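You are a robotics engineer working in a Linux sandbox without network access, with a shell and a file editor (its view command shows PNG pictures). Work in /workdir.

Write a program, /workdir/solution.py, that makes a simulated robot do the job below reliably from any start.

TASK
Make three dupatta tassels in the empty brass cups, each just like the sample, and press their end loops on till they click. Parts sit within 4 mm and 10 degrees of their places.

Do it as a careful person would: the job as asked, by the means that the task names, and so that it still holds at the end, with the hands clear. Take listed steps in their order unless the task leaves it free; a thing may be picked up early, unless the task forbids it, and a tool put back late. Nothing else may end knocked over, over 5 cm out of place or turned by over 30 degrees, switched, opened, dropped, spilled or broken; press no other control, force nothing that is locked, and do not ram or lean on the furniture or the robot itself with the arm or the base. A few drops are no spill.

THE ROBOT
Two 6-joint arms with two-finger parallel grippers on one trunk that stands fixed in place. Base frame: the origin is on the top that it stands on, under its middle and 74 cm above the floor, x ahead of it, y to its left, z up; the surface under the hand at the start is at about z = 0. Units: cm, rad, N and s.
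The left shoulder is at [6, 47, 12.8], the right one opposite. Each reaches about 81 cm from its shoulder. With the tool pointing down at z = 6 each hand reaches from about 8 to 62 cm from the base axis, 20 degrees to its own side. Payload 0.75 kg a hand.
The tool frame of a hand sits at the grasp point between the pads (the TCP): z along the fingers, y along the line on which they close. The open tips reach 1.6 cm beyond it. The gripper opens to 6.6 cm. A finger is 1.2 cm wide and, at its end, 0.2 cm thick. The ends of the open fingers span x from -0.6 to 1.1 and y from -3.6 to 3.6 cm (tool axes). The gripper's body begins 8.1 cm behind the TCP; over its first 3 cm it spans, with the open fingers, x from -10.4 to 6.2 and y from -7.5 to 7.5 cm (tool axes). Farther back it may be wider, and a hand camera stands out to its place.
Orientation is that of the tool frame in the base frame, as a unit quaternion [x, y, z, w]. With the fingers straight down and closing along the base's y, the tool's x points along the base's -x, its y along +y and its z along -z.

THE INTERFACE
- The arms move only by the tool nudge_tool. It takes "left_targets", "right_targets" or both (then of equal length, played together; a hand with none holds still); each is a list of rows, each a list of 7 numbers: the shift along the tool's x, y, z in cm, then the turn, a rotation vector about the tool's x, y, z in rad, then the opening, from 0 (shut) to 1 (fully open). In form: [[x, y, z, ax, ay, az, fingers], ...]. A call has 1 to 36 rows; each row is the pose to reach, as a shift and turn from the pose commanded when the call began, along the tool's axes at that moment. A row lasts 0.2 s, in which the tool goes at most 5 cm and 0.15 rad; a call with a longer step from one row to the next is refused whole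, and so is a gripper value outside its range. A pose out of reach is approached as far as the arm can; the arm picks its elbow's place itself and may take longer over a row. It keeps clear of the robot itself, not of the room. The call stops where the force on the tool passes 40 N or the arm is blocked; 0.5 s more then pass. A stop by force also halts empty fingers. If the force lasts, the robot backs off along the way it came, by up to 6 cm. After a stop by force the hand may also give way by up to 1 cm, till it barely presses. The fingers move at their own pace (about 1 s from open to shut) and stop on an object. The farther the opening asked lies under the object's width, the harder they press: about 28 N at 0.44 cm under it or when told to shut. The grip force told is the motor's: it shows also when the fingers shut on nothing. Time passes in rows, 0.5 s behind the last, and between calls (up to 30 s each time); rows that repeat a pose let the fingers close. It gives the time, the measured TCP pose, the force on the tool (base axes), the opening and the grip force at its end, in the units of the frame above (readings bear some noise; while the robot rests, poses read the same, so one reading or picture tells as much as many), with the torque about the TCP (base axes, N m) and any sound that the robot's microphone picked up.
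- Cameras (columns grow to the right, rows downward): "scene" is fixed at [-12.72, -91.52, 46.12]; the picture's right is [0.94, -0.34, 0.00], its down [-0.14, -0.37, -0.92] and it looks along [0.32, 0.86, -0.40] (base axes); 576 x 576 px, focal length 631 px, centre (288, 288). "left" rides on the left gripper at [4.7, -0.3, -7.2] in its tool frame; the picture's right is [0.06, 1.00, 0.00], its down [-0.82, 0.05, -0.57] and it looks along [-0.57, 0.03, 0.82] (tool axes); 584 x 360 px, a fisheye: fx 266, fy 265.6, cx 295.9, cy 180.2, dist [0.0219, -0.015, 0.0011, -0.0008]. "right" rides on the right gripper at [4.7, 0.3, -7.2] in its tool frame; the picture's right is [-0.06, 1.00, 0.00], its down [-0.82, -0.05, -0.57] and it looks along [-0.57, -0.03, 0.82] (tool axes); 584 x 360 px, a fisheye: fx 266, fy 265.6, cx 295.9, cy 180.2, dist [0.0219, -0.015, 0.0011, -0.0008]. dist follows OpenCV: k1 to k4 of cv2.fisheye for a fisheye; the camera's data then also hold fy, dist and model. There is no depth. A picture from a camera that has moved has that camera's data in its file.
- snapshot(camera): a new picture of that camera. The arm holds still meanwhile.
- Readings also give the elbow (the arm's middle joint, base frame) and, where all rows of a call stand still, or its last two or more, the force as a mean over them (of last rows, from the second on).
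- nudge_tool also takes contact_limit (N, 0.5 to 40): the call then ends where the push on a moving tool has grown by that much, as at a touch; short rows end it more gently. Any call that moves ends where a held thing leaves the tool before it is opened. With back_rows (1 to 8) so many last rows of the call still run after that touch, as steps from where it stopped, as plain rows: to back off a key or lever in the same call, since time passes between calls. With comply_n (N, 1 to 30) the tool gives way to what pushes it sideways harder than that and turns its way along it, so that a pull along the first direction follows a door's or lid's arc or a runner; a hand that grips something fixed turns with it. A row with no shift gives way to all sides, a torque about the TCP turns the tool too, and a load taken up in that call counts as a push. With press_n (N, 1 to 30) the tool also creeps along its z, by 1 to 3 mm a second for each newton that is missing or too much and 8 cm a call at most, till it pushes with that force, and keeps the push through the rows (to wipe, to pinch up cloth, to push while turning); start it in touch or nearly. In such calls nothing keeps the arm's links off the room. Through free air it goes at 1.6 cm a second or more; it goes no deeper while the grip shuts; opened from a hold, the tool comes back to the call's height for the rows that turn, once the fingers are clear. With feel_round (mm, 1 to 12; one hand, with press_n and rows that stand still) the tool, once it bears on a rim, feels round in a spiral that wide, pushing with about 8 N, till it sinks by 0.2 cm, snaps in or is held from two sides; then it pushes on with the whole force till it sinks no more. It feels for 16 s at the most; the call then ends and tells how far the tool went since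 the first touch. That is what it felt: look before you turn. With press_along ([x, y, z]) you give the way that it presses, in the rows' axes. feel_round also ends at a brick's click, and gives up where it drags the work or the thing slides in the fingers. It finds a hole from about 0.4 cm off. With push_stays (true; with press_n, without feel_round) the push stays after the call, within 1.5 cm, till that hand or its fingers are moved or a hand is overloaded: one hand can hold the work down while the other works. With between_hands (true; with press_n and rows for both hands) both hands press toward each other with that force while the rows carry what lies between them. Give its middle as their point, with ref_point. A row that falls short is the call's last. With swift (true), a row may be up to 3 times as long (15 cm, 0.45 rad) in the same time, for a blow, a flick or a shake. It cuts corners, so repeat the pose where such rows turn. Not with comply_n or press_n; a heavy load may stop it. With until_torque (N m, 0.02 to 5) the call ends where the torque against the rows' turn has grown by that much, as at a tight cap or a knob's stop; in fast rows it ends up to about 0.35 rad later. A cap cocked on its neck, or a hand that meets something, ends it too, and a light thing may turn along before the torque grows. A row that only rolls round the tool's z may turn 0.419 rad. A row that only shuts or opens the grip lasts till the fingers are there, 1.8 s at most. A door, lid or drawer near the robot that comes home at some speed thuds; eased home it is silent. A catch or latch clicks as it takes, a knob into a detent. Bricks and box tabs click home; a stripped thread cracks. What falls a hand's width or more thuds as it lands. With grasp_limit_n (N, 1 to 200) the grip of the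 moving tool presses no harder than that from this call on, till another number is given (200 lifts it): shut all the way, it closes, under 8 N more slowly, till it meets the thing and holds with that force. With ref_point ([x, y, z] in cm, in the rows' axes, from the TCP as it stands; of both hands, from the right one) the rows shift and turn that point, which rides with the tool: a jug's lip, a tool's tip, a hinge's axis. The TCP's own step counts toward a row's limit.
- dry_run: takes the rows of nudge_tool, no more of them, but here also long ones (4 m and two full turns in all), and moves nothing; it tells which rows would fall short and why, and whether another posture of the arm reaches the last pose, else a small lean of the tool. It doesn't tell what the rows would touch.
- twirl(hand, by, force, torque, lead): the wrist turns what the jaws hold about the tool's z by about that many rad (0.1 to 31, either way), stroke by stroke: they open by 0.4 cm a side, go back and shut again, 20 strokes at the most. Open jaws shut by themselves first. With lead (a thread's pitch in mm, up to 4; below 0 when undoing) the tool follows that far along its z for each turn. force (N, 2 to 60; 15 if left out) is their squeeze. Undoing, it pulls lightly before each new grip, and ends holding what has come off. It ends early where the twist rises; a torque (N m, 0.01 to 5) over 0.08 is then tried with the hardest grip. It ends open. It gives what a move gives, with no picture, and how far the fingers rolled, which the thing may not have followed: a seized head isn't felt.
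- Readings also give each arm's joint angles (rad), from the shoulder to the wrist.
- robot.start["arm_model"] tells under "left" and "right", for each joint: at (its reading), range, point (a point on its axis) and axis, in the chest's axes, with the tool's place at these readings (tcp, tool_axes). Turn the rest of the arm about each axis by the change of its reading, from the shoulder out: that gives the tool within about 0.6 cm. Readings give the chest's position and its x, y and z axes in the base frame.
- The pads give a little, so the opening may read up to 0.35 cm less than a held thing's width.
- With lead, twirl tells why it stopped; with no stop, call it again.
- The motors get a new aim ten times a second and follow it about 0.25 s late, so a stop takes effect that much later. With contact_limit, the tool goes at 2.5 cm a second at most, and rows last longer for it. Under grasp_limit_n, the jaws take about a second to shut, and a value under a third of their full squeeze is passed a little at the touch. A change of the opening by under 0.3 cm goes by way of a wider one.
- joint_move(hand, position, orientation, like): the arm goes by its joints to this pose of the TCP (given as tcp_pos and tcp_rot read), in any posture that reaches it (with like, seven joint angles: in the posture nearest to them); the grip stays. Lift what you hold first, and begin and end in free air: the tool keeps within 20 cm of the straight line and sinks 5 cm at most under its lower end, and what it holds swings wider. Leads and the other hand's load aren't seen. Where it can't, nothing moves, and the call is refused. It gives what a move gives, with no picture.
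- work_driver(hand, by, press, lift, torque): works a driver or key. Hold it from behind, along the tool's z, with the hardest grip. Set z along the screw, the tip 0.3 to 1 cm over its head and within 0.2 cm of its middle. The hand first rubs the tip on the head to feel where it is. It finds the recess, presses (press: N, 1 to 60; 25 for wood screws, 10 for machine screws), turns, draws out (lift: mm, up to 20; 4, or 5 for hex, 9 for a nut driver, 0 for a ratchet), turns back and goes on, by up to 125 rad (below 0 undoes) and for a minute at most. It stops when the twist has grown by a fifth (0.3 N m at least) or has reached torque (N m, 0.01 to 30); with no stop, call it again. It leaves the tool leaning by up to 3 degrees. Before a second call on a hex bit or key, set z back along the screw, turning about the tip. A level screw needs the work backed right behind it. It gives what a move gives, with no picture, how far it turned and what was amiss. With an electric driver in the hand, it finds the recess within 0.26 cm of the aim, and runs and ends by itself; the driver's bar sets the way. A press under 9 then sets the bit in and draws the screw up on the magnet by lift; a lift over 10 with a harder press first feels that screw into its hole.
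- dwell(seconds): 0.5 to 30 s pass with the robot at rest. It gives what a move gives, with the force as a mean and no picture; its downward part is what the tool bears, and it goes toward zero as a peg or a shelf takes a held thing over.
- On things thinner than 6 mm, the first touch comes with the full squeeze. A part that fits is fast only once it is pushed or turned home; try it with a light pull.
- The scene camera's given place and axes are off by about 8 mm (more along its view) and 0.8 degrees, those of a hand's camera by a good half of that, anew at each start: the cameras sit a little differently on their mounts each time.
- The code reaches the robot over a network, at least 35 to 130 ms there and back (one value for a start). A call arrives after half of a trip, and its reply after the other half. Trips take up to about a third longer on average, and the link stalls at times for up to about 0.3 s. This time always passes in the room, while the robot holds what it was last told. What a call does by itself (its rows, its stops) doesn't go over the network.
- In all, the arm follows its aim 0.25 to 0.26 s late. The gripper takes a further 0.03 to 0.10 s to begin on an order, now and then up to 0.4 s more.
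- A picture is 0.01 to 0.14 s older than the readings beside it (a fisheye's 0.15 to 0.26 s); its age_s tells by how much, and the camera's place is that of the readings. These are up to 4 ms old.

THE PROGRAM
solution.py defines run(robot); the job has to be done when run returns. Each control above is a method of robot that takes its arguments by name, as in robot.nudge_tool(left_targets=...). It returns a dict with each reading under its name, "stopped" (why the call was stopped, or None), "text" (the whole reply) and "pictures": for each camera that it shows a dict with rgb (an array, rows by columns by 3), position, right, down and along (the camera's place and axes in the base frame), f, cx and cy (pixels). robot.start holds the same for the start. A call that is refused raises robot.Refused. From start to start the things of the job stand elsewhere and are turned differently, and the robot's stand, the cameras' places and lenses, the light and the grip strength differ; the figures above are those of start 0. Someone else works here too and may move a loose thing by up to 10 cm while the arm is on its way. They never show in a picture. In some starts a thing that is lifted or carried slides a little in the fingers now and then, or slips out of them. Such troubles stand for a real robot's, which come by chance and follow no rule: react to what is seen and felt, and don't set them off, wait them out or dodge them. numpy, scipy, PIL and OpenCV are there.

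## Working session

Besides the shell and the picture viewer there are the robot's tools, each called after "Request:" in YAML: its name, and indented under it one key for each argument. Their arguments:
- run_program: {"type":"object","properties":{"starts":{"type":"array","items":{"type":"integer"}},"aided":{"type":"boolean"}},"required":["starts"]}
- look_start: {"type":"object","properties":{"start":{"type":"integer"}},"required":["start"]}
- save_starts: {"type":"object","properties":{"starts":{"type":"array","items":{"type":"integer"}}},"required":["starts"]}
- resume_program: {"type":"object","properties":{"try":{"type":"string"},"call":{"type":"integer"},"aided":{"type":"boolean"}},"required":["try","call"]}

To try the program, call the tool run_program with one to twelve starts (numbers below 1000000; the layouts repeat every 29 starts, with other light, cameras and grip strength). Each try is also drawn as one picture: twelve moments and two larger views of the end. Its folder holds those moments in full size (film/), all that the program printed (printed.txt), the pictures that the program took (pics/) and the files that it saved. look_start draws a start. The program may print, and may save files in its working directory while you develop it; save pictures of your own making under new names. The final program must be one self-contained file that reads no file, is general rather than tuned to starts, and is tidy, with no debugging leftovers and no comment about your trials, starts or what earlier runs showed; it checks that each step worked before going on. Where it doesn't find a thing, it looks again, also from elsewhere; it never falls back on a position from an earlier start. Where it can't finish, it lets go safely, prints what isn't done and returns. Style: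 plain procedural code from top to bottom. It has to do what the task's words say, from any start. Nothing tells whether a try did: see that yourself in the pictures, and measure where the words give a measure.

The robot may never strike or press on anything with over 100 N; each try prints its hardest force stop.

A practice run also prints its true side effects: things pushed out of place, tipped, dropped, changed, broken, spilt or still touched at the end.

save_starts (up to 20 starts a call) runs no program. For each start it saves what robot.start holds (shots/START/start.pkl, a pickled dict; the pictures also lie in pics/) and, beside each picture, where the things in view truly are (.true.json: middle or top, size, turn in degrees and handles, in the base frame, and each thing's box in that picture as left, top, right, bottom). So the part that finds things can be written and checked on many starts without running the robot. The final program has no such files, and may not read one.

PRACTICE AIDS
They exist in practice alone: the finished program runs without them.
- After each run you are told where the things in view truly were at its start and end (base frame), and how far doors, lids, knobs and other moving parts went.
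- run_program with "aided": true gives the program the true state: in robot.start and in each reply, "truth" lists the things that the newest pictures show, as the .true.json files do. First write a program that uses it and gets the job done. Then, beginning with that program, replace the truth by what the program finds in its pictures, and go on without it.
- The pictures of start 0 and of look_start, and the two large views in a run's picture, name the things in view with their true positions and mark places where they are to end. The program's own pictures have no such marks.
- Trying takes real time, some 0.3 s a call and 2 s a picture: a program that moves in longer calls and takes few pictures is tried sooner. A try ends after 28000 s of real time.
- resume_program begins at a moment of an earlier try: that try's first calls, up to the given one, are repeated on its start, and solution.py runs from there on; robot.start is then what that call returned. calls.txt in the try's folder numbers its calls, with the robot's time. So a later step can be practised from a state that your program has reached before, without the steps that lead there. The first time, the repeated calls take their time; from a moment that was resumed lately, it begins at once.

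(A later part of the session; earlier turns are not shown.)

```bash
cd /workdir; cat src/d_map.py src/e_plan.py
```

```text
# ---------------------------------------------------------------- map and calibration

def new_mark(kind, foot, floor):
    """A thing on the map; its floor is the height it stands at.

    Of a part that lies, both tell where it would stand if it were turned upright about its middle."""
    MARKS.append({"kind": kind, "foot": np.array(foot, float), "floor": floor, "axis": UP, "there": True})
    return MARKS[-1]


def foot_of(mark):
    """Where the lower end of a part is, however it lies."""
    return mark["foot"] + middle_of(mark["kind"]) * (UP - mark["axis"])


def adjust(rounds=2):
    """Fit both arms' errors, the readings' noise and the things' places to all sights."""
    views = [view for view in VIEWS if any("mark" in sight for sight in view["sights"])]
    marks = list({id(s["mark"]): s["mark"] for view in views for s in view["sights"] if "mark" in s}.values())
    size = len(ERROR_SPREAD)
    first_mark = 2 * size + 6 * len(views)
    column = {id(mark): first_mark + 3 * k for k, mark in enumerate(marks)}
    for _ in range(rounds):
        values, rows, columns, misses = [], [], [], []
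        for k, view in enumerate(views):
            place_view(view)
            sights = [sight for sight in view["sights"] if "mark" in sight]
            points = np.array([s["mark"]["foot"] + UP * s["lift"] for s in sights])
            weight = np.array([s["weight"] for s in sights])
            miss = np.einsum("nij,nj->ni", weight, np.array([s["middle"] for s in sights]) - local(view, points))
            trust = 1 / np.sqrt(1 + (miss ** 2).sum(1) / 12)
            spins = np.vstack([np.eye(3)[:2], view["joint axes"], view["tool"].T])
            hubs = np.vstack([view["joint points"][[0, 0]], view["joint points"], [view["tcp"]] * 3])
            swing = np.cross(spins, points[:, None] - hubs)
            plain, own = np.tile(np.eye(3), (len(sights), 1, 1)), np.tile(view["tool"].T, (len(sights), 1, 1))
            rates = np.concatenate([-plain, -swing[:, :8], -own, -swing[:, 8:], -swing[:, 2:8], plain], 1)
            rates = np.einsum("nij,nkj->nik", weight @ view["axes"].T * trust[:, None, None], rates)
            shared = np.r_[HANDS.index(view["hand"]) * size + np.arange(size), 2 * size + 6 * k + np.arange(6)]
            where = np.array([np.r_[shared, column[id(s["mark"])] + np.arange(3)] for s in sights])
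            rows.append(np.repeat(sum(map(len, misses)) + np.arange(miss.size), where.shape[1]))
            columns.append(np.repeat(where, 3, 0).ravel())
            values.append(rates.ravel())
            misses.append((miss * trust[:, None]).ravel())
        firmness = [ERROR_SPREAD ** -2] * 2 + [JOINT_NOISE ** -2] * len(views)
        pull = [-ARM[hand]["errors"] for hand in HANDS] + [-view["noise"] for view in views]
        for mark in marks:
            drop = mark["floor"] - mark["foot"][2]
            firmness.append([1e-2, 1e-2, 1 / (0.02 ** 2 + (drop / 3) ** 2)])
            pull.append(UP * drop)
        firmness, pull, misses = np.concatenate(firmness), np.concatenate(pull), np.concatenate(misses)
        rates = sparse.csr_matrix((np.concatenate(values), (np.concatenate(rows), np.concatenate(columns))),
                                  (len(misses), len(pull)))
        step = splu((rates.T @ rates + sparse.diags(firmness)).tocsc()).solve(rates.T @ misses + firmness * pull)
        for k, hand in enumerate(HANDS):
            ARM[hand]["errors"] = ARM[hand]["errors"] + step[k * size:(k + 1) * size]
        for k, view in enumerate(views):
            view["noise"] = view["noise"] + step[2 * size + 6 * k:][:6]
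        for mark in marks:
            mark["foot"] = mark["foot"] + step[column[id(mark)]:][:3]
    for view in VIEWS:
        place_view(view)


def gather(views, gate):
    """Group sights of one kind that lie within the gate of each other into marks."""
    MARKS.clear()
    loose = [(view, sight, ground_at(view, sight, sight["floor"])) for view in views for sight in view["sights"]]
    for _, sight, _ in loose:
        sight.pop("mark", None)
    while loose:
        places = np.array([place[:2] for _, _, place in loose])
        kinds = np.array([sight["kind"] for _, sight, _ in loose])
        gaps = length(places[:, None] - places) + 99 * (kinds[:, None] != kinds)
        seed = np.maximum(1 - (gaps / gate) ** 2, 0).sum(1).argmax()
        group = {}
        for k in np.argsort(gaps[seed]):
            if gaps[seed, k] < gate:
                group.setdefault(id(loose[k][0]), k)
        if len(group) < 2:
            break
        members = [loose[k] for k in group.values()]
        floor = np.median([sight["floor"] for _, sight, _ in members] + [members[0][1]["floor"]] * (1 - len(group) % 2))
        foot = np.r_[np.mean([place[:2] for _, _, place in members], 0), floor]
        if all(length(mark["foot"] - foot) > 1.6 for mark in MARKS):
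            mark = new_mark(str(kinds[seed]), foot, floor)
            mark["count"] = len(members)
            for _, sight, _ in members:
                sight["mark"] = mark
        loose = [item for k, item in enumerate(loose) if k not in group.values()]


def mosaic(views, height):
    """A level plane as the views agree on it: their median colour in each cell."""
    size = TABLE[1] - TABLE[0]
    coarse = np.mgrid[:size[0], :size[1], :1].reshape(3, *size).transpose(1, 2, 0) + np.r_[TABLE[0] + 0.5, height]
    layers = np.empty((*size * CELLS, 3, len(views)), np.uint8)
    for k, view in enumerate(views):
        pixels = pixels_of(view, coarse).astype(np.float32)
        clear = in_sight(view, pixels) & ~behind_fingers(view, pixels, 5) & (length(coarse - view["eye"]) < 58)
        layer = np.clip(128 * sample(colours(view), cv2.resize(pixels, None, fx=CELLS, fy=CELLS)), 0, 254)
        layer[cv2.resize(clear.astype(np.uint8), None, fx=CELLS, fy=CELLS) == 0] = 255
        layers[..., k] = layer
    layers.sort(kind="stable")
    count = (layers[..., :1, :] < 255).sum(-1, keepdims=True, dtype=np.int16)
    middle = np.take_along_axis(layers, (count - 1) // 2, -1)[..., 0]
    return np.where(count[..., 0] > 0, middle / np.float32(128), np.float32(1))


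def cell_place(cell, height):
    return np.r_[TABLE[0] + (np.array(cell) + 0.5) / CELLS, height]


def cell_of(place):
    """A place as a point of a mosaic, the way OpenCV counts."""
    return np.round((place[:2] - TABLE[0]) * CELLS).astype(int)[::-1].tolist()


def ring_mean(image, inner, outer):
    """Mean of a mosaic over a ring round each cell."""
    reach = int(outer * CELLS) + 1
    radius = np.hypot(*np.mgrid[-reach:reach + 1, -reach:reach + 1]) / CELLS
    kernel = ((radius >= inner) & (radius <= outer)).astype(np.float32)
    return cv2.filter2D(image, -1, kernel / kernel.sum())


def row_of_three(score, spacing, height):
    """The three evenly spaced places in a line whose lowest score is highest, and that score."""
    best = (-np.inf, None)
    for heading in np.radians(np.arange(0, 180, 1.5)):
        step = spacing * level(heading)
        row = score
        for side in (-1, 1):
            move = np.c_[np.eye(2), side * CELLS * step[1::-1]]
            row = np.minimum(row, cv2.warpAffine(score, move, score.shape[::-1]))
        if row.max() > best[0]:
            middle = cell_place(np.unravel_index(row.argmax(), row.shape), height)
            best = (row.max(), [middle - step, middle, middle + step])
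    return best


def sight_mark(views, mark):
    """Tie the mark of a cup or a tassel to all views that show it well."""
    for view in views:
        distance = length(mark["foot"] - view["eye"])
        if mark["kind"] == "cup":
            sight = distance < 40 and view["eye"][2] - CUP_RIM > 0.5 * distance and fit_rim(view, mark["foot"])
        else:
            sight = distance < 45 and fit_outline(view, "tassel", mark["foot"], reach=3 + 130 / distance, hidden=2.2)
        if sight and (mark["kind"] == "cup" or sight["match"] > 0.55):
            view["sights"].append({**sight, "mark": mark})


def find_cups(views):
    """Feet of the three empty cups."""
    image = mosaic(views, CUP_RIM)
    gold = 1.5 * image[..., 1] - image[..., 2]
    rim = ring_mean(gold, 1.35, 1.7)
    score, feet = row_of_three(np.minimum(rim - ring_mean(gold, 0, 1.0), rim - ring_mean(gold, 2.1, 2.6)),
                               CUP_SPACING, CUP_FLOOR)
    note("  cups", score)
    if score < 0.05:
        raise Trouble("the three empty cups were not found")
    return feet


def red_columns(views):
    """How much each cell looks like a standing tassel."""
    scores = []
    for height in (4.0, 7.0):
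        red = np.clip(tints(mosaic(views, height))[0], 0, 0.7)
        scores.append(ring_mean(red, 0, 0.7) - 0.7 * ring_mean(red, 2.2, 3.2))
    return np.minimum(*scores)


def find_rack(red):
    """Feet of the three tassels in their rack."""
    score, feet = row_of_three(red, RACK_SPACING, RACK_FLOOR)
    note("  rack", score)
    if score < 0.2:
        raise Trouble("the three tassels were not found")
    return feet


def find_sample(views, red):
    """Foot of the sample: the tassel that has a large bead on it."""
    teal = np.clip(-tints(mosaic(views, SEAT["bead"] + middle_of("bead")))[0], 0, 0.7)
    score = np.minimum(red, ring_mean(teal, 0, 0.8))
    note("  sample", score.max())
    if score.max() < 0.15:
        raise Trouble("the sample was not found")
    return cell_place(np.unravel_index(score.argmax(), score.shape), CUP_FLOOR)


def disc(radius):
    return cv2.getStructuringElement(cv2.MORPH_ELLIPSE, (2 * round(radius * CELLS) + 1,) * 2)


def patches(mask, radius):
    """Outlines of the patches of a mosaic's mask that hold a disc of that radius."""
    mask = cv2.morphologyEx(mask.astype(np.uint8), cv2.MORPH_OPEN, disc(radius))
    return cv2.findContours(mask, cv2.RETR_EXTERNAL, cv2.CHAIN_APPROX_SIMPLE)[0]


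def map_clutter(views):
    """For each of a few heights, how far each cell is from clutter that high: tray rim, small things, basket."""
    image = mosaic(views, 1.0)
    red, blue, bright = tints(image)
    rim, small, basket = np.zeros((3, *red.shape), np.uint8)
    cv2.drawContours(small, patches((abs(red + 0.05) > 0.3) | (blue < -0.25) | (bright < -1.0), 0.5), -1, 1, -1)
    for mark in MARKS:
        if mark["there"] and mark["kind"] in LAYERS[1:]:
            cv2.circle(small, cell_of(mark["foot"]), 9, 0, -1)
    bluish = grounds(image)[1].astype(np.uint8)
    for x, y, radius, _ in TRUNK:
        cv2.circle(bluish, cell_of([x, y]), int(CELLS * (radius + 1)), 0, -1)
    for tray in sorted(patches(bluish, 1.5), key=cv2.contourArea)[-1:]:
        WORLD["tray"] = cv2.boxPoints(cv2.minAreaRect(tray))
        cv2.polylines(rim, [np.round(WORLD["tray"]).astype(np.int32)], True, 1, 2)
    red, blue, bright = tints(cv2.GaussianBlur(image, (0, 0), 2))
    wicker = cv2.morphologyEx((red - blue > 0.13).astype(np.uint8), cv2.MORPH_CLOSE, disc(1.0))
    pieces = [piece for piece in patches(wicker, 1.0) if cv2.arcLength(piece, True) > 70 * CELLS]
    for piece in pieces:
        cv2.fillConvexPoly(basket, cv2.convexHull(piece), 1)
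    masks = {1.3: rim, 2.8: small, 9.5: cv2.dilate(basket, disc(1.0)), 16.5: cv2.erode(basket, disc(2.5))}
    return {top: cv2.distanceTransform(1 - mask, cv2.DIST_L2, 5) / CELLS for top, mask in masks.items()}


def floor_at(place):
    """The height of what a part would rest on at a place: the cups' block, the tray or the table."""
    if min(length(place[:2] - [x, y]) - radius for x, y, radius, top in WORLD["block"] if top == BLOCK_TOP) < -0.5:
        return BLOCK_TOP
    return TRAY_FLOOR * ("tray" in WORLD and cv2.pointPolygonTest(WORLD["tray"], cell_of(place), False) > 0)


# ---------------------------------------------------------------- keeping clear

def cylinders(kind, foot, axis=UP):
    """A thing as upright cylinders: x, y, radius, top."""
    if kind == "tassel" and axis[2] < 0.9:
        return [[*(foot + along * axis)[:2], 1.3, foot[2] + 4.6] for along in (-2.2, 0, 2.2)]
    if kind == "tassel":
        return [[*foot[:2], 1.25, foot[2] + SHAPE[kind][-1, 1]], [*foot[:2], 0.3, foot[2] + PIN_TIP]]
    return [[*foot[:2], SHAPE[kind][:, 0].max() + 0.1 * (kind == "loop"), foot[2] + TALL[kind]]]


def obstacles(around=None):
    """All slender things on the map, but for those at one place."""
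    things = list(WORLD["fixtures"])
    for mark in MARKS:
        if mark["there"] and (around is None or length(mark["foot"][:2] - around[:2]) > 1.2):
            things += cylinders(mark["kind"], mark["foot"], mark["axis"])
    return np.array(things)


def gaps_to(things, centres):
    """How far points are from the nearest obstacle."""
    cells = np.clip(((centres[..., :2] - TABLE[0]) * CELLS).astype(int), 0, (TABLE[1] - TABLE[0]) * CELLS - 1)
    apart = [length(centres[..., None, :2] - things[:, :2]) - things[:, 2]]
    apart += [distance[cells[..., :1], cells[..., 1:]] for distance in WORLD["clutter"].values()]
    apart, above = np.concatenate(apart, -1), centres[..., 2:] - np.r_[things[:, 3], list(WORLD["clutter"])]
    return np.where(above > 0, np.hypot(np.maximum(apart, 0), above), apart).min(-1)


def clearance(poses, width, things, load=None):
    """For each pose, how near the hand and its load come to an obstacle."""
    finger = FINGER_BALLS + [0, width / 2, 0, 0]
    balls = [finger, finger * [1, -1, 1, 1], HAND_BALLS]
    if load:
        heights = np.arange(0.6, min(TALL[load["kind"]], 7), 1.2)[:, None]
        balls.append(np.c_[load["foot"] + heights * load["axis"], 0 * heights + 1.4])
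    balls = np.vstack(balls)
    centres = np.array([position + balls[:, :3] @ axes.T for position, axes in poses])
    body = slice(2 * len(finger), 2 * len(finger) + len(HAND_BALLS))
    gaps = gaps_to(things, centres)
    gaps[:, body] = np.minimum(gaps[:, body], centres[:, body, 2])
    return (gaps - balls[:, 3]).min(1)


def forearm_clearance(hand, goals, things):
    """For each posture, how near the forearm comes to an obstacle."""
    joints = np.array([chain(hand, q)[3] for q in goals])
    return gaps_to(things, np.linspace(joints[:, 4], joints[:, 2], 10, axis=1)).min(1) - FOREARM_RADIUS


def raised(hand, q, height):
    """Joint angles of the same attitude higher up, drawn in toward the base where the reach ends."""
    position, axes = chain(hand, q)[:2]
    if position[2] < height:
        for back in range(0, 30, 3):
            above = solve(hand, np.r_[position[:2], height] - back * level(bearing(hand, position)[0]), axes, q)
            if above is not None and above[2] > STRETCHED:
                return [above]
    return []


def travel(hand, position, axes):
    """Bring the hand to a pose by the shortest of a few ways that keeps clear of everything."""
    arm, things = ARM[hand], obstacles()
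    goal = solve(hand, position, axes)
    if goal is None:
        raise Trouble(f"the {hand} hand cannot reach {np.round(position, 1)}")
    if abs(arm["aim"] - arm["q"] - lag(hand, arm["q"], arm["way"])).max() > 0.025:
        note("RENEW", hand, arm["aim"] - arm["q"] - lag(hand, arm["q"], arm["way"]))
        renew_order(hand)
    middle = solve(hand, *post(hand, np.degrees(arm["q"][0] + goal[0]) / 2, 32, 28, 0, 15))
    ways = []
    for first in (0, 14, 21, 27):
        for last in (0, 14, 21, 27):
            for between in ([], [middle])[:1 + (first == last)]:
                stops = [arm["q"], *raised(hand, arm["q"], first), *between, *raised(hand, goal, last), goal]
                path = joint_path(hand, stops, 2.0)
                poses = [chain(hand, q)[:2] for q in path]
                gaps = np.minimum(clearance(poses, arm["width"], things, arm["load"]), forearm_clearance(hand, path, things))
                ends = np.minimum(np.arange(len(gaps)), np.arange(len(gaps))[::-1])
                wanted = np.minimum(1.0 + 0.5 * ends, 3.0)
                low = np.maximum(min(8, position[2], poses[0][0][2]) - np.array([p[2] for p, _ in poses]), 0)
                ways.append((20 * (np.maximum(wanted - gaps, 0) ** 2 + low ** 2).sum() + len(gaps), gaps.min(), stops))
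    cost, gap, stops = min(ways, key=lambda way: way[0])
    note("travel", hand, round(cost), round(gap, 1), len(stops))
    drive(hand, joint_path(hand, stops, 3.5))


def gripped(kind, axis, tilt, x, depth):
    """A load: its foot and axis in the tool frame, if the lowest fingertip is so deep under the place where it is held."""
    z = max(tip_z + ((tip_x - x) * np.sin(tilt) - depth) / np.cos(tilt) for tip_x, _, tip_z in FINGERTIP[1:3])
    return {"kind": kind, "tilt": tilt, "foot": np.array([x, 0, z]) - HOLD[kind][0] * axis, "axis": axis}


def held(kind, tilt):
    """How a part that stands sits in the fingers."""
    height, tips, _ = HOLD[kind]
    return gripped(kind, attitude(0, tilt).T @ UP, tilt, 0.35 + 0.7 * np.sin(tilt) * (kind == "cap"), height - tips)


def held_lying(mark, heading, tilt):
    """How a part that lies sits in the fingers, whose tips stay clear of the ground."""
    kind = mark["kind"]
    height = resting(kind, mark["axis"]) + (HOLD[kind][0] - middle_of(kind)) * mark["axis"][2]
    return gripped(kind, attitude(heading, tilt).T @ mark["axis"], tilt, 0.4, min(height - 0.22, 0.9))


def carrying(load, foot, heading):
    """The tool's pose that stands its load upright with the foot at a place."""
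    axes = attitude(heading, load["tilt"])
    axes = swing(axes @ load["axis"], UP) @ axes
    return foot - axes @ load["foot"], axes


def stand_off(position, axes):
    """A pose drawn back from a grasp, from which the camera shows the part."""
    return position + 4 * UP - 5 * axes[:, 2], axes


def opening(kind):
    return HOLD[kind][2] + 1.3


def shun(hand):
    """Remember the hand's pose as one in which a step went wrong."""
    SHUNNED.append((hand, *pose(hand)))


def dislike(hand, position, axes):
    """How much a pose is like those in which steps went wrong."""
    return sum(max(1 - length(turn_of(axes @ bad.T)) / 0.6, 0) for other, place, bad in SHUNNED
               if other == hand and length((position - place)[:2]) < 5)


def rate_pose(hand, kind, position, axes, rise, things):
    """How well a hand can work at a pose, rise from it and draw back: (merit, room), or None."""
    ends, goals = [position + rise * UP, stand_off(position, axes)[0]], [None]
    for place in ends + [position]:
        goals.append(solve(hand, place, axes, goals[-1]))
        if goals[-1] is None or goals[-1][2] < 0.45 or goals[-1][4] < 0.3:
            return None
    poses = [(position + t * (end - position), axes) for end in ends for t in (0, 0.12, 0.25, 0.5, 0.75, 1)]
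    room = min(clearance(poses, opening(kind), things).min(), forearm_clearance(hand, goals[1:], things).min())
    stretch = max(STRETCHED - min(q[2] for q in goals[1:]), 0)
    return min(room, 1.2) + 0.05 * min(room, 3) - 3 * stretch - dislike(hand, position, axes), room


def stance(hand, load, foot, rise, things, heading):
    """How well a hand can hold a load upright at a place: (merit, room, heading), or None.

    Seen along the row of cups, one pin would stand before the next."""
    swivel = abs(wrap(heading - bearing(hand, foot)[0]))
    rating = swivel < 2 and rate_pose(hand, load["kind"], *carrying(load, foot, heading), rise, things)
    in_line = foot[2] > CUP_RIM and abs(np.sin(heading - WORLD["row"])) < 0.2
    return (rating[0] - 0.25 * swivel - 0.3 * in_line, rating[1], heading) if rating else None


def straddles(heading, ring):
    """Whether fingers with that heading pass on either side of a loop's ring, so that they can't catch in it."""
    return ring is None or abs(np.cos(heading - ring)) > 0.64


def rise_over(kind):
    """How far above its seat a part is held before it is set on."""
    return 4.0 if kind == "tassel" else CUP_FLOOR + PIN_TIP + 2.5 - SEAT[kind]


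def nearby(foot, extra=()):
    """The obstacles that an arm with its hand at a place could meet."""
    things = np.vstack([obstacles(foot), *extra])
    return things[(length(things[:, :2] - foot[:2]) < 28) | (things[:, 3] > 12)]


def best_stances(kind, foot, rise, extra=(), ring=None):
    """For each hand and tilt that can hold a part at a place, the best stance."""
    things, found = nearby(foot, extra), {}
    for hand in HANDS:
        for tilt in TILTS if foot[2] > CUP_FLOOR - 0.1 or kind == "tassel" else TABLE_TILTS:
            for swivel in SWIVELS:
                merit, heading = found.get((hand, tilt), (-np.inf,))[0], bearing(hand, foot)[0] + swivel
                if merit < 1.3 - 0.25 * abs(swivel) and straddles(heading, ring):
                    option = stance(hand, held(kind, tilt), foot, rise, things, heading)
                    if option and option[0] > merit:
                        found[hand, tilt] = option
    return found


def turning_stances(mark, foot, ways):
    """Like best_stances for both ends of a move that turns a loop's ring along the row of cups, as the sample's is."""
    takes, gives, here, there = {}, {}, nearby(mark["foot"]), nearby(foot)
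    for hand, tilt in ways:
        load, pairs = held("loop", tilt), []
        for heading in bearing(hand, foot)[0] + SWIVELS[:13]:
            give = straddles(heading, WORLD["row"]) and stance(hand, load, foot, rise_over("loop"), there, heading)
            for half in (0, np.pi) if give else ():
                pairs.append((stance(hand, load, mark["foot"], 3.5, here, heading + mark["ring"] - WORLD["row"] + half), give))
        pairs = [pair for pair in pairs if pair[0]]
        if pairs:
            takes[hand, tilt], gives[hand, tilt] = max(pairs, key=lambda pair: pair[0][0] + pair[1][0])
    return takes, gives


def best_way(takes, gives):
    """Of the hands and tilts that suit both ends of a move, the best, as (merit, room, hand, tilt)."""
    ways = [(takes[way][0] + gives[way][0] - 1.2 * abs(way[1] - BEST_TILT), min(takes[way][1], gives[way][1]), *way)
            for way in takes if way in gives]
    return max(ways, default=(-9, -9, None, None))
```

```bash
cd /workdir; cat src/f_survey.py src/g_hands.py
```

```text
# ---------------------------------------------------------------- survey

def look_around(hand, shift):
    """Pictures from all lookouts, which are shifted by so many degrees and raised a little with it."""
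    views = []
    for azimuth, radius, height, swivel, tilt in LOOKOUTS[hand]:
        goal = solve(hand, *post(hand, azimuth + shift, radius, height + abs(shift) / 2, swivel, tilt))
        if goal is not None:
            drive(hand, joint_path(hand, [ARM[hand]["q"], goal], 4.0))
            views.append(snap(hand))
    drive(hand, joint_path(hand, [ARM[hand]["q"], solve(hand, *post(hand, *HOME))], 4.0))
    return views


def calibrate():
    """Find the small parts in all pictures, and with them the errors of cameras and arms."""
    for hand in HANDS:
        views = [view for view in VIEWS if view["hand"] == hand]
        calibrate_mount(hand, views)
        ARM[hand]["table colour"] = table_colour(views)
    for gates in ((4, 3, 2, 1.2), (1.2, 0.8)):
        for view in VIEWS:
            place_view(view)
            view["sights"] = spot_parts(view)
        for gate in gates:
            gather(VIEWS, gate)
            adjust(3)


def map_table():
    """Put cups, tassels, sample and whatever else stands in the way on the map."""
    cups, red = find_cups(VIEWS), red_columns(VIEWS)
    rack, sample_foot = find_rack(red), find_sample(VIEWS, red)
    for foot in cups:
        STACKS.append({"cup": new_mark("cup", foot, CUP_FLOOR), "parts": []})
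        sight_mark(VIEWS, STACKS[-1]["cup"])
    for foot in rack:
        sight_mark(VIEWS, new_mark("tassel", foot, RACK_FLOOR))
    adjust(3)
    cups = [stack["cup"]["foot"] for stack in STACKS]
    along = unit(cups[2] - cups[0])
    WORLD["row"] = np.arctan2(along[1], along[0])
    block = [[*(cups[1] + t * along)[:2], 3.3, BLOCK_TOP] for t in np.linspace(-8.5, 8.5, 9)]
    block += [[*(cups[1] + t * along)[:2], 1.5, 1.2] for t in (-12, 12)]
    for mark in MARKS:
        if mark["kind"] in LAYERS[1:] and min(length(mark["foot"][:2] - c[:2]) - c[2] for c in block) < 0:
            mark["there"] = False
    for kind in LAYERS[1:]:
        for mark in [mark for mark in MARKS if mark["kind"] == kind and mark["there"]][3:]:
            mark["there"] = False
    WORLD["block"] = block
    WORLD["fixtures"] = block + TRUNK + [[*place[:2], 2.9, 2.8] for place in np.linspace(rack[0], rack[2], 5)]
    WORLD["fixtures"] += [[sample_foot[0] + x, sample_foot[1] + y, radius, top] for x, y, radius, top in SAMPLE]
    WORLD["clutter"], WORLD["lost at"] = map_clutter(VIEWS), cups[1]


def survey():
    """Look the table over with both hands, calibrate them and map everything; if need be, again from elsewhere."""
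    for hand in HANDS:
        slide(hand, *post(hand, *HOME), pace=3.0)
        renew_order(hand)
    for shift in (0, 4, -4):
        try:
            for hand in HANDS:
                VIEWS.extend(look_around(hand, shift))
            calibrate()
            return map_table()
        except Trouble as trouble:
            print("Looking again:", trouble)
    raise Trouble("the things of the job were not found")


# ---------------------------------------------------------------- handling

def sight_of(view, mark):
    """Sight of a part near its mark, or None."""
    kind = mark["kind"]
    sight = fit_outline(view, kind, foot_of(mark), mark["axis"], reach=14, hidden=2.2 if kind == "tassel" else -1)
    note("   sight", kind, sight and (round(sight["match"], 2), round(sight["shown"], 2), round(size_error(view, sight, mark["floor"]), 3), sight["tints"]))
    plain = sight and sight["match"] > 0.53 and sight["shown"] > 0.35 * (kind == "pearl") and true_colour(sight)
    return sight if plain and abs(size_error(view, sight, mark["floor"])) < 0.08 else None


def true_colour(sight):
    red, blue, _ = sight["tints"]
    gold = blue < -0.15 and red < 0.45
    return {"tassel": red > 0.4, "bead": red < -0.3, "pearl": blue > -0.08 and abs(red) < 0.25}.get(sight["kind"], gold)


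def locate(view, mark, within=np.inf):
    """Find a part near its mark and move the mark there. Gives the sight, or None."""
    sight = sight_of(view, mark)
    foot = sight and ground_at(view, sight, mark["floor"])
    if not sight or length((foot - mark["foot"])[:2]) > within:
        return None
    note("  located", foot - mark["foot"], truth_miss(mark["kind"], foot))
    mark["foot"] = foot
    return sight


def inspect(hand, mark):
    """Make sure that a part still is at its mark."""
    view = snap(hand)
    sight = locate(view, mark)
    if not sight:
        mark["there"], WORLD["lost at"] = False, mark["foot"]
        raise Trouble(f"a {mark['kind']} is not where it was")
    return view, sight


def load_foot(hand):
    return tool_point(hand, ARM[hand]["load"]["foot"])


def check_load(hand, view):
    """Measure how the load sits in the fingers now. Gives True if it has turned much."""
    load, (eye, mount) = ARM[hand]["load"], ARM[hand]["mount"]
    kind, lift = load["kind"], middle_of(load["kind"])
    if ARM[hand]["width"] < 0.5:
        raise Trouble(f"the {kind} has slipped out of the fingers")
    sight = fit_pose(view, kind, view["tcp"] + view["tool"] @ load["foot"], view["tool"] @ load["axis"])
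    if not sight or sight["match"] < 0.45:
        note("LOAD NOT SEEN", sight and sight["match"], truth_load(hand))
        return False
    ray, axis = mount @ unit(sight["middle"]), mount @ sight["axis"]
    turned = length(axis - load["axis"])
    if turned > SURE_TURN[kind]:
        load["foot"], load["axis"] = load["foot"] + HOLD[kind][0] * (load["axis"] - axis), axis
    middle = load["foot"] + lift * load["axis"]
    new = eye + ray * length(middle - eye)
    leeway = 1.0 if kind == "tassel" else 1.5 * max(length(new - middle) - 0.06, 0)
    new += ray * np.clip(length(sight["middle"]) * load["scale"] - length(middle - eye), -leeway, leeway)
    load["foot"] = new - lift * load["axis"]
    note("  load", new - middle, "turned", round(np.degrees(turned)), "match", round(sight["match"], 2), "width", ARM[hand]["width"], truth_load(hand))
    if turned > max(SURE_TURN[kind], 0.1): note("TURNED", kind, round(np.degrees(turned)), truth_load(hand))
    return turned > max(SURE_TURN[kind], 0.1)


def approach(hand, mark, load, heading):
    """Bring the open hand to where its camera shows a part from near by."""
    axes = attitude(heading, load["tilt"])
    ARM[hand]["grip"] = opening(mark["kind"]) / FULL_OPENING
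    travel(hand, *stand_off(foot_of(mark) - axes @ load["foot"], axes))
    view, sight = inspect(hand, mark)
    if mark["kind"] == "loop" and "ring" not in mark:
        mark["ring"] = find_ring(view, sight)[0]


def pick(hand, mark, load, heading):
    """Take a part so that it sits in the fingers as `load` tells, and lift it."""
    arm, kind, axes = ARM[hand], mark["kind"], attitude(heading, load["tilt"])
    approach(hand, mark, load, heading)
    slide(hand, foot_of(mark) - axes @ load["foot"] + min(TALL[kind], 2.3) * UP, axes, pace=2.0)
    view, sight = inspect(hand, mark)
    if kind == "loop" and mark["axis"][2] == 1:
        planned, mark["ring"] = mark["ring"], find_ring(view, sight)[0]
        note("  ring", np.degrees([planned, mark["ring"]]), truth_near(kind, mark["foot"]))
        if abs(np.sin(mark["ring"] - planned)) > 0.3:
            raise Trouble("a loop's ring stands otherwise than it seemed")
    slide(hand, foot_of(mark) - axes @ load["foot"] + 0.5 * UP, axes, settle=1)
    sink(hand, load["foot"], foot_of(mark), axes, within=0.1)
    centre(hand, load["foot"], foot_of(mark), axes, within=0.15)
    if length(tool_point(hand, load["foot"]) - foot_of(mark)) > 0.5:
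        raise Trouble(f"the fingers do not get down round the {kind}")
    load["scale"], view = np.exp(size_error(view, sight, mark["floor"])), snap(hand)
    sight = locate(view, mark, within=0.18)
    if sight:
        load["scale"] = np.exp(size_error(view, sight, mark["floor"]))
    reply = grip(hand, 0)
    position, axes = pose(hand)
    note("  gripped", arm["width"], reply[hand + "_finger_force"], "off", axes.T @ (foot_of(mark) - position) - load["foot"], "moved", position - view["tcp"])
    if abs(arm["width"] - HOLD[kind][2]) > 0.4:
        grip(hand, opening(kind))
        raise Trouble(f"the fingers did not close on the {kind}")
    load["foot"], load["axis"] = view["tool"].T @ (foot_of(mark) - view["tcp"]), axes.T @ mark["axis"]
    load["foot"][1] = -HOLD[kind][0] * load["axis"][1]
    load["ring"] = mark.get("ring", 0) - heading
    arm["load"], mark["there"], WORLD["taken"] = load, False, mark
    truth_grasp(hand)
    slide(hand, position + 3.5 * UP, axes, pace=1.5)
    check_load(hand, snap(hand))


def heading_for(hand, foot, rise, heading):
    """The heading to set the load on with: the planned one, unless the load has turned too far for that."""
    load, things = ARM[hand]["load"], nearby(foot)
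    turned = length(load["axis"] - held(load["kind"], load["tilt"])["axis"])
    if turned < 0.1:
        return heading
    options = filter(None, (stance(hand, load, foot, rise, things, heading + swivel) for swivel in SWIVELS[:9]))
    merit, room, best = max(options, key=lambda option: option[0] - 0.5 * abs(option[2] - heading), default=(-9, -9, 0))
    note("  refit", round(merit, 1), round(room, 1), np.degrees(best - heading))
    if room < -0.3 or turned > MOST_TURN:
        raise Trouble(f"the {load['kind']} has turned too far in the fingers")
    return best


def carry(hand, foot, rise, heading):
    """Carry the load till it hangs upright above a place. Gives its heading and a picture from there."""
    for _ in range(3):
        heading = heading_for(hand, foot, rise, heading)
        travel(hand, *carrying(ARM[hand]["load"], foot + rise * UP, heading))
        view = snap(hand)
        if not check_load(hand, view):
            break
    return heading, view


def release(hand):
    """Open the fingers and draw back."""
    arm = ARM[hand]
    grip(hand, opening(arm["load"]["kind"]))
    arm["load"] = None
    slide(hand, *stand_off(*pose(hand)), pace=2.0)


def bring(hand, foot, heading, pace=1.2):
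    """Move the upright load in a straight line till its foot is at a place."""
    slide(hand, *carrying(ARM[hand]["load"], foot, heading), pace=pace)


def lower(hand, foot, heading, step=0.3, within=0.08):
    """Lower the upright load to a place by feel. Gives False if something holds it up."""
    load = ARM[hand]["load"]
    return sink(hand, load["foot"], foot, carrying(load, foot, heading)[1], step, within)


def hover(hand, foot, heading):
    """Bring the load from above to exactly a place."""
    load = ARM[hand]["load"]
    bring(hand, foot + 0.7 * UP, heading)
    lower(hand, foot, heading, within=0.15)
    centre(hand, load["foot"], foot, carrying(load, foot, heading)[1])
    note("  hover", load_foot(hand) - foot, truth_load(hand))


def ease_in(hand, foot, heading):
    """Lower the load into a hollow. Where it catches on the edge, try a little to each side."""
    shifts = [0 * UP] + [0.2 * level(heading + k * np.pi / 2) for k in (2, 0, 1, 3)]
    return any(lower(hand, foot + shift, heading) for shift in shifts)


def put_down(hand, foot, heading):
    """Stand the load on the table. Gives its new mark."""
    kind = ARM[hand]["load"]["kind"]
    heading, _ = carry(hand, foot, 3.5, heading)
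    bring(hand, foot + 0.6 * UP, heading)
    lower(hand, foot, heading)
    release(hand)
    mark = new_mark(kind, foot, foot[2])
    inspect(hand, mark)
    return mark


def nudges(heading):
    """Changes of aim for one attempt after another. A camera judges least well along its view."""
    return [a * level(heading) + b * level(heading + np.pi / 2)
            for a, b in ((0, 0), (0, 0), (-0.2, 0), (0.2, 0), (-0.4, 0), (0.4, 0), (0, 0.2), (0, -0.2))]


def seat_tassel(hand, stack, heading):
    """Stand the held tassel in a cup."""
    foot, rim = stack["cup"]["foot"], (CUP_RIM - CUP_FLOOR) * UP
    for nudge in nudges(heading)[:4]:
        heading, view = carry(hand, foot, rise_over("tassel"), heading)
        sight = fit_rim(view, foot)
        note("  rim", sight and (ground_at(view, sight, CUP_FLOOR) - foot, sight["match"]))
        aim = (ground_at(view, sight, CUP_FLOOR) if sight else foot) + nudge
        hover(hand, aim + rim + 0.3 * UP, heading)
        if ease_in(hand, aim + rim - 0.8 * UP, heading):
            bring(hand, aim + 0.5 * UP, heading, pace=0.6)
            lower(hand, aim, heading)
            note("  seated", load_foot(hand) - aim, truth_load(hand))
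            if load_foot(hand)[2] < CUP_FLOOR + 0.6:
                break
        note("  MISSED", load_foot(hand) - aim, truth_load(hand))
        bring(hand, foot + rise_over("tassel") * UP, heading)
    else:
        raise Trouble("the tassel does not go into its cup")
    release(hand)
    mark = new_mark("tassel", foot, CUP_FLOOR)
    inspect(hand, mark)
    stack["parts"].append(mark)


def place_on_pin(view, mark, rise=0.0):
    """Where a part on a pin is, which may have swayed, if it stands so far above its mark; or None."""
    for shift in [0 * UP] + [0.6 * level(k * np.pi / 3) for k in range(6)]:
        moved = {**mark, "foot": mark["foot"] + shift + rise * UP, "floor": mark["floor"] + rise}
        if locate(view, moved):
            return moved["foot"]
    return None


def bare_tip(view, stack, bare_from):
    """Where the tip of a stack's pin shows, or None."""
    upright = stack["cup"]["foot"] + PIN_TIP * UP
    tip = find_tip(view, upright, bare_from)
    return tip if tip is not None and length(tip - upright) < 0.9 else None


def sight_pin(view, stack):
    """Where a stack's tip is, by the median of cup, tip and its top large part; and that part's mark, if it shows."""
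    cup, part = stack["cup"]["foot"], stack["parts"][:3][-1]
    tip, place = bare_tip(view, stack, SEAT[LAYERS[len(stack["parts"])]]), place_on_pin(view, part)
    note("  tip", tip if tip is None else tip - cup, "guess", place if place is None else place - cup, 1.0, truth_tip(stack, cup if tip is None else tip))
    if tip is None:
        WORLD["doubted"] = stack
        raise Trouble("the pin of a tassel is not to be seen")
    if place is None:
        return np.r_[(tip + cup)[:2] / 2, tip[2]], None
    return np.r_[np.median([cup, tip, place], 0)[:2], tip[2]], {**part, "foot": place}


def pushed_aside(view, part):
    """Whether the pin has given way since a part on it was sighted."""
    place = place_on_pin(view, part)
    share = (part["floor"] + 1.2 * middle_of(part["kind"]) - CUP_FLOOR) / PIN_TIP
    note("  pin moved", place if place is None else (place - part["foot"]) / share)
    return place is None or length(place - part["foot"]) > 0.6 * share


def came_along(view, part, rise):
    """Whether a part on the pin has risen by about that much: then, taken for halfway up, it seems farther off."""
    place = place_on_pin(view, part, rise / 2)
    return place is not None and (place - part["foot"])[:2] @ (part["foot"] - view["eye"])[:2] > 0


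def press(hand, foot, heading):
    """Push the held loop home, harder and harder, till it clicks or slips off. Gives True at the click."""
    arm = ARM[hand]
    goal = solve(hand, *carrying(arm["load"], foot, heading), arm["q"])
    if goal is None:
        raise Trouble(f"the {hand} hand cannot reach far enough to press")
    _, _, axes, points = chain(hand, goal)
    torque = np.cross(axes, foot - points) @ -UP
    way = np.where(abs(torque) > 1, np.sign(torque), arm["way"])
    for force in (0, 3, 6, 9, 12, 15):
        reply = send(hand, [goal + lag(hand, goal, way) + force * torque / STIFFNESS] * 2)
        miss = load_foot(hand) - foot
        note("  press", force, miss, reply[hand + "_force"], arm["width"], arm["heard"], truth_load(hand))
        if "snap" in arm["heard"] or length(miss[:2]) > 0.45 or miss[2] < -0.45:
            break
    send(hand, [arm["q"] + lag(hand, goal, 0 * way)] * 2)
    arm["wander"] = np.zeros(6)
    return "snap" in arm["heard"]


def enter(hand, tip, part, heading):
    """Lower the load over the tip of the pin. Gives True if it has gone on, and a loop if it has clicked."""
    arm = ARM[hand]
    arm["heard"], loop = "", arm["load"]["kind"] == "loop"
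    hover(hand, tip + 0.45 * UP, heading)
    lower(hand, tip - (0.45 if loop else 1.0) * UP, heading, step=0.25, within=0.15)
    if loop and "snap" in arm["heard"]:
        return True
    view = snap(hand)
    note("  entered", load_foot(hand) - tip, truth_load(hand))
    deep = loop or load_foot(hand)[2] < tip[2] - 0.55
    if not deep or check_load(hand, view) or (part and pushed_aside(view, part)):
        return False
    return not loop or press(hand, np.r_[tip[:2], SEAT["loop"]], heading)


def draw_off(hand, tip, part):
    """Lift the load off the pin. If the tassel comes along, the pin is in its hole: then put both back and give False."""
    position, axes = pose(hand)
    rise = np.clip(tip[2] - load_foot(hand)[2], 0.9, 1.3)
    slide(hand, position + rise * UP, axes, pace=0.5)
    if part and came_along(snap(hand), part, rise):
        note("CAME ALONG", truth_load(hand))
        slide(hand, position, axes, pace=0.5)
        return False
    slide(hand, pose(hand)[0] + (tip[2] + 2.3 - load_foot(hand)[2]) * UP, axes)
    return True


def thread(hand, stack, heading):
    """Set the held part on a tassel's pin."""
    arm = ARM[hand]
    kind = arm["load"]["kind"]
    seat = seat_of(stack, kind)
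    for nudge in nudges(heading):
        heading, view = carry(hand, seat + level(heading), rise_over(kind), heading)
        (tip, part), upright = sight_pin(view, stack), dict(arm["load"])
        if enter(hand, tip + nudge, part, heading):
            break
        note("MISSED", kind, load_foot(hand) - tip, truth_load(hand))
        if not draw_off(hand, tip, part):
            arm["load"] = upright
            break
        check_load(hand, snap(hand))
    else:
        raise Trouble(f"the {kind} does not go onto the pin")
    if kind != "loop":
        bring(hand, seat + 0.5 * UP, heading, pace=0.8)
        lower(hand, seat + 0.05 * UP, heading, within=0.15)
        note("  seated", load_foot(hand) - seat, truth_load(hand))
    elif "snap" not in arm["heard"]:
        press(hand, seat, heading)
    release(hand)
    mark = new_mark(kind, seat, seat[2])
    if kind == "loop": note("  ring", np.degrees(WORLD["row"]), truth_near(kind, seat))
    if "snap" not in arm["heard"] if kind == "loop" else place_on_pin(snap(hand), mark) is None:
        mark["there"], WORLD["lost at"], WORLD["doubted"] = False, seat, stack
        raise Trouble(f"the {kind} does not sit on its pin")
    stack["parts"].append(mark)
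```

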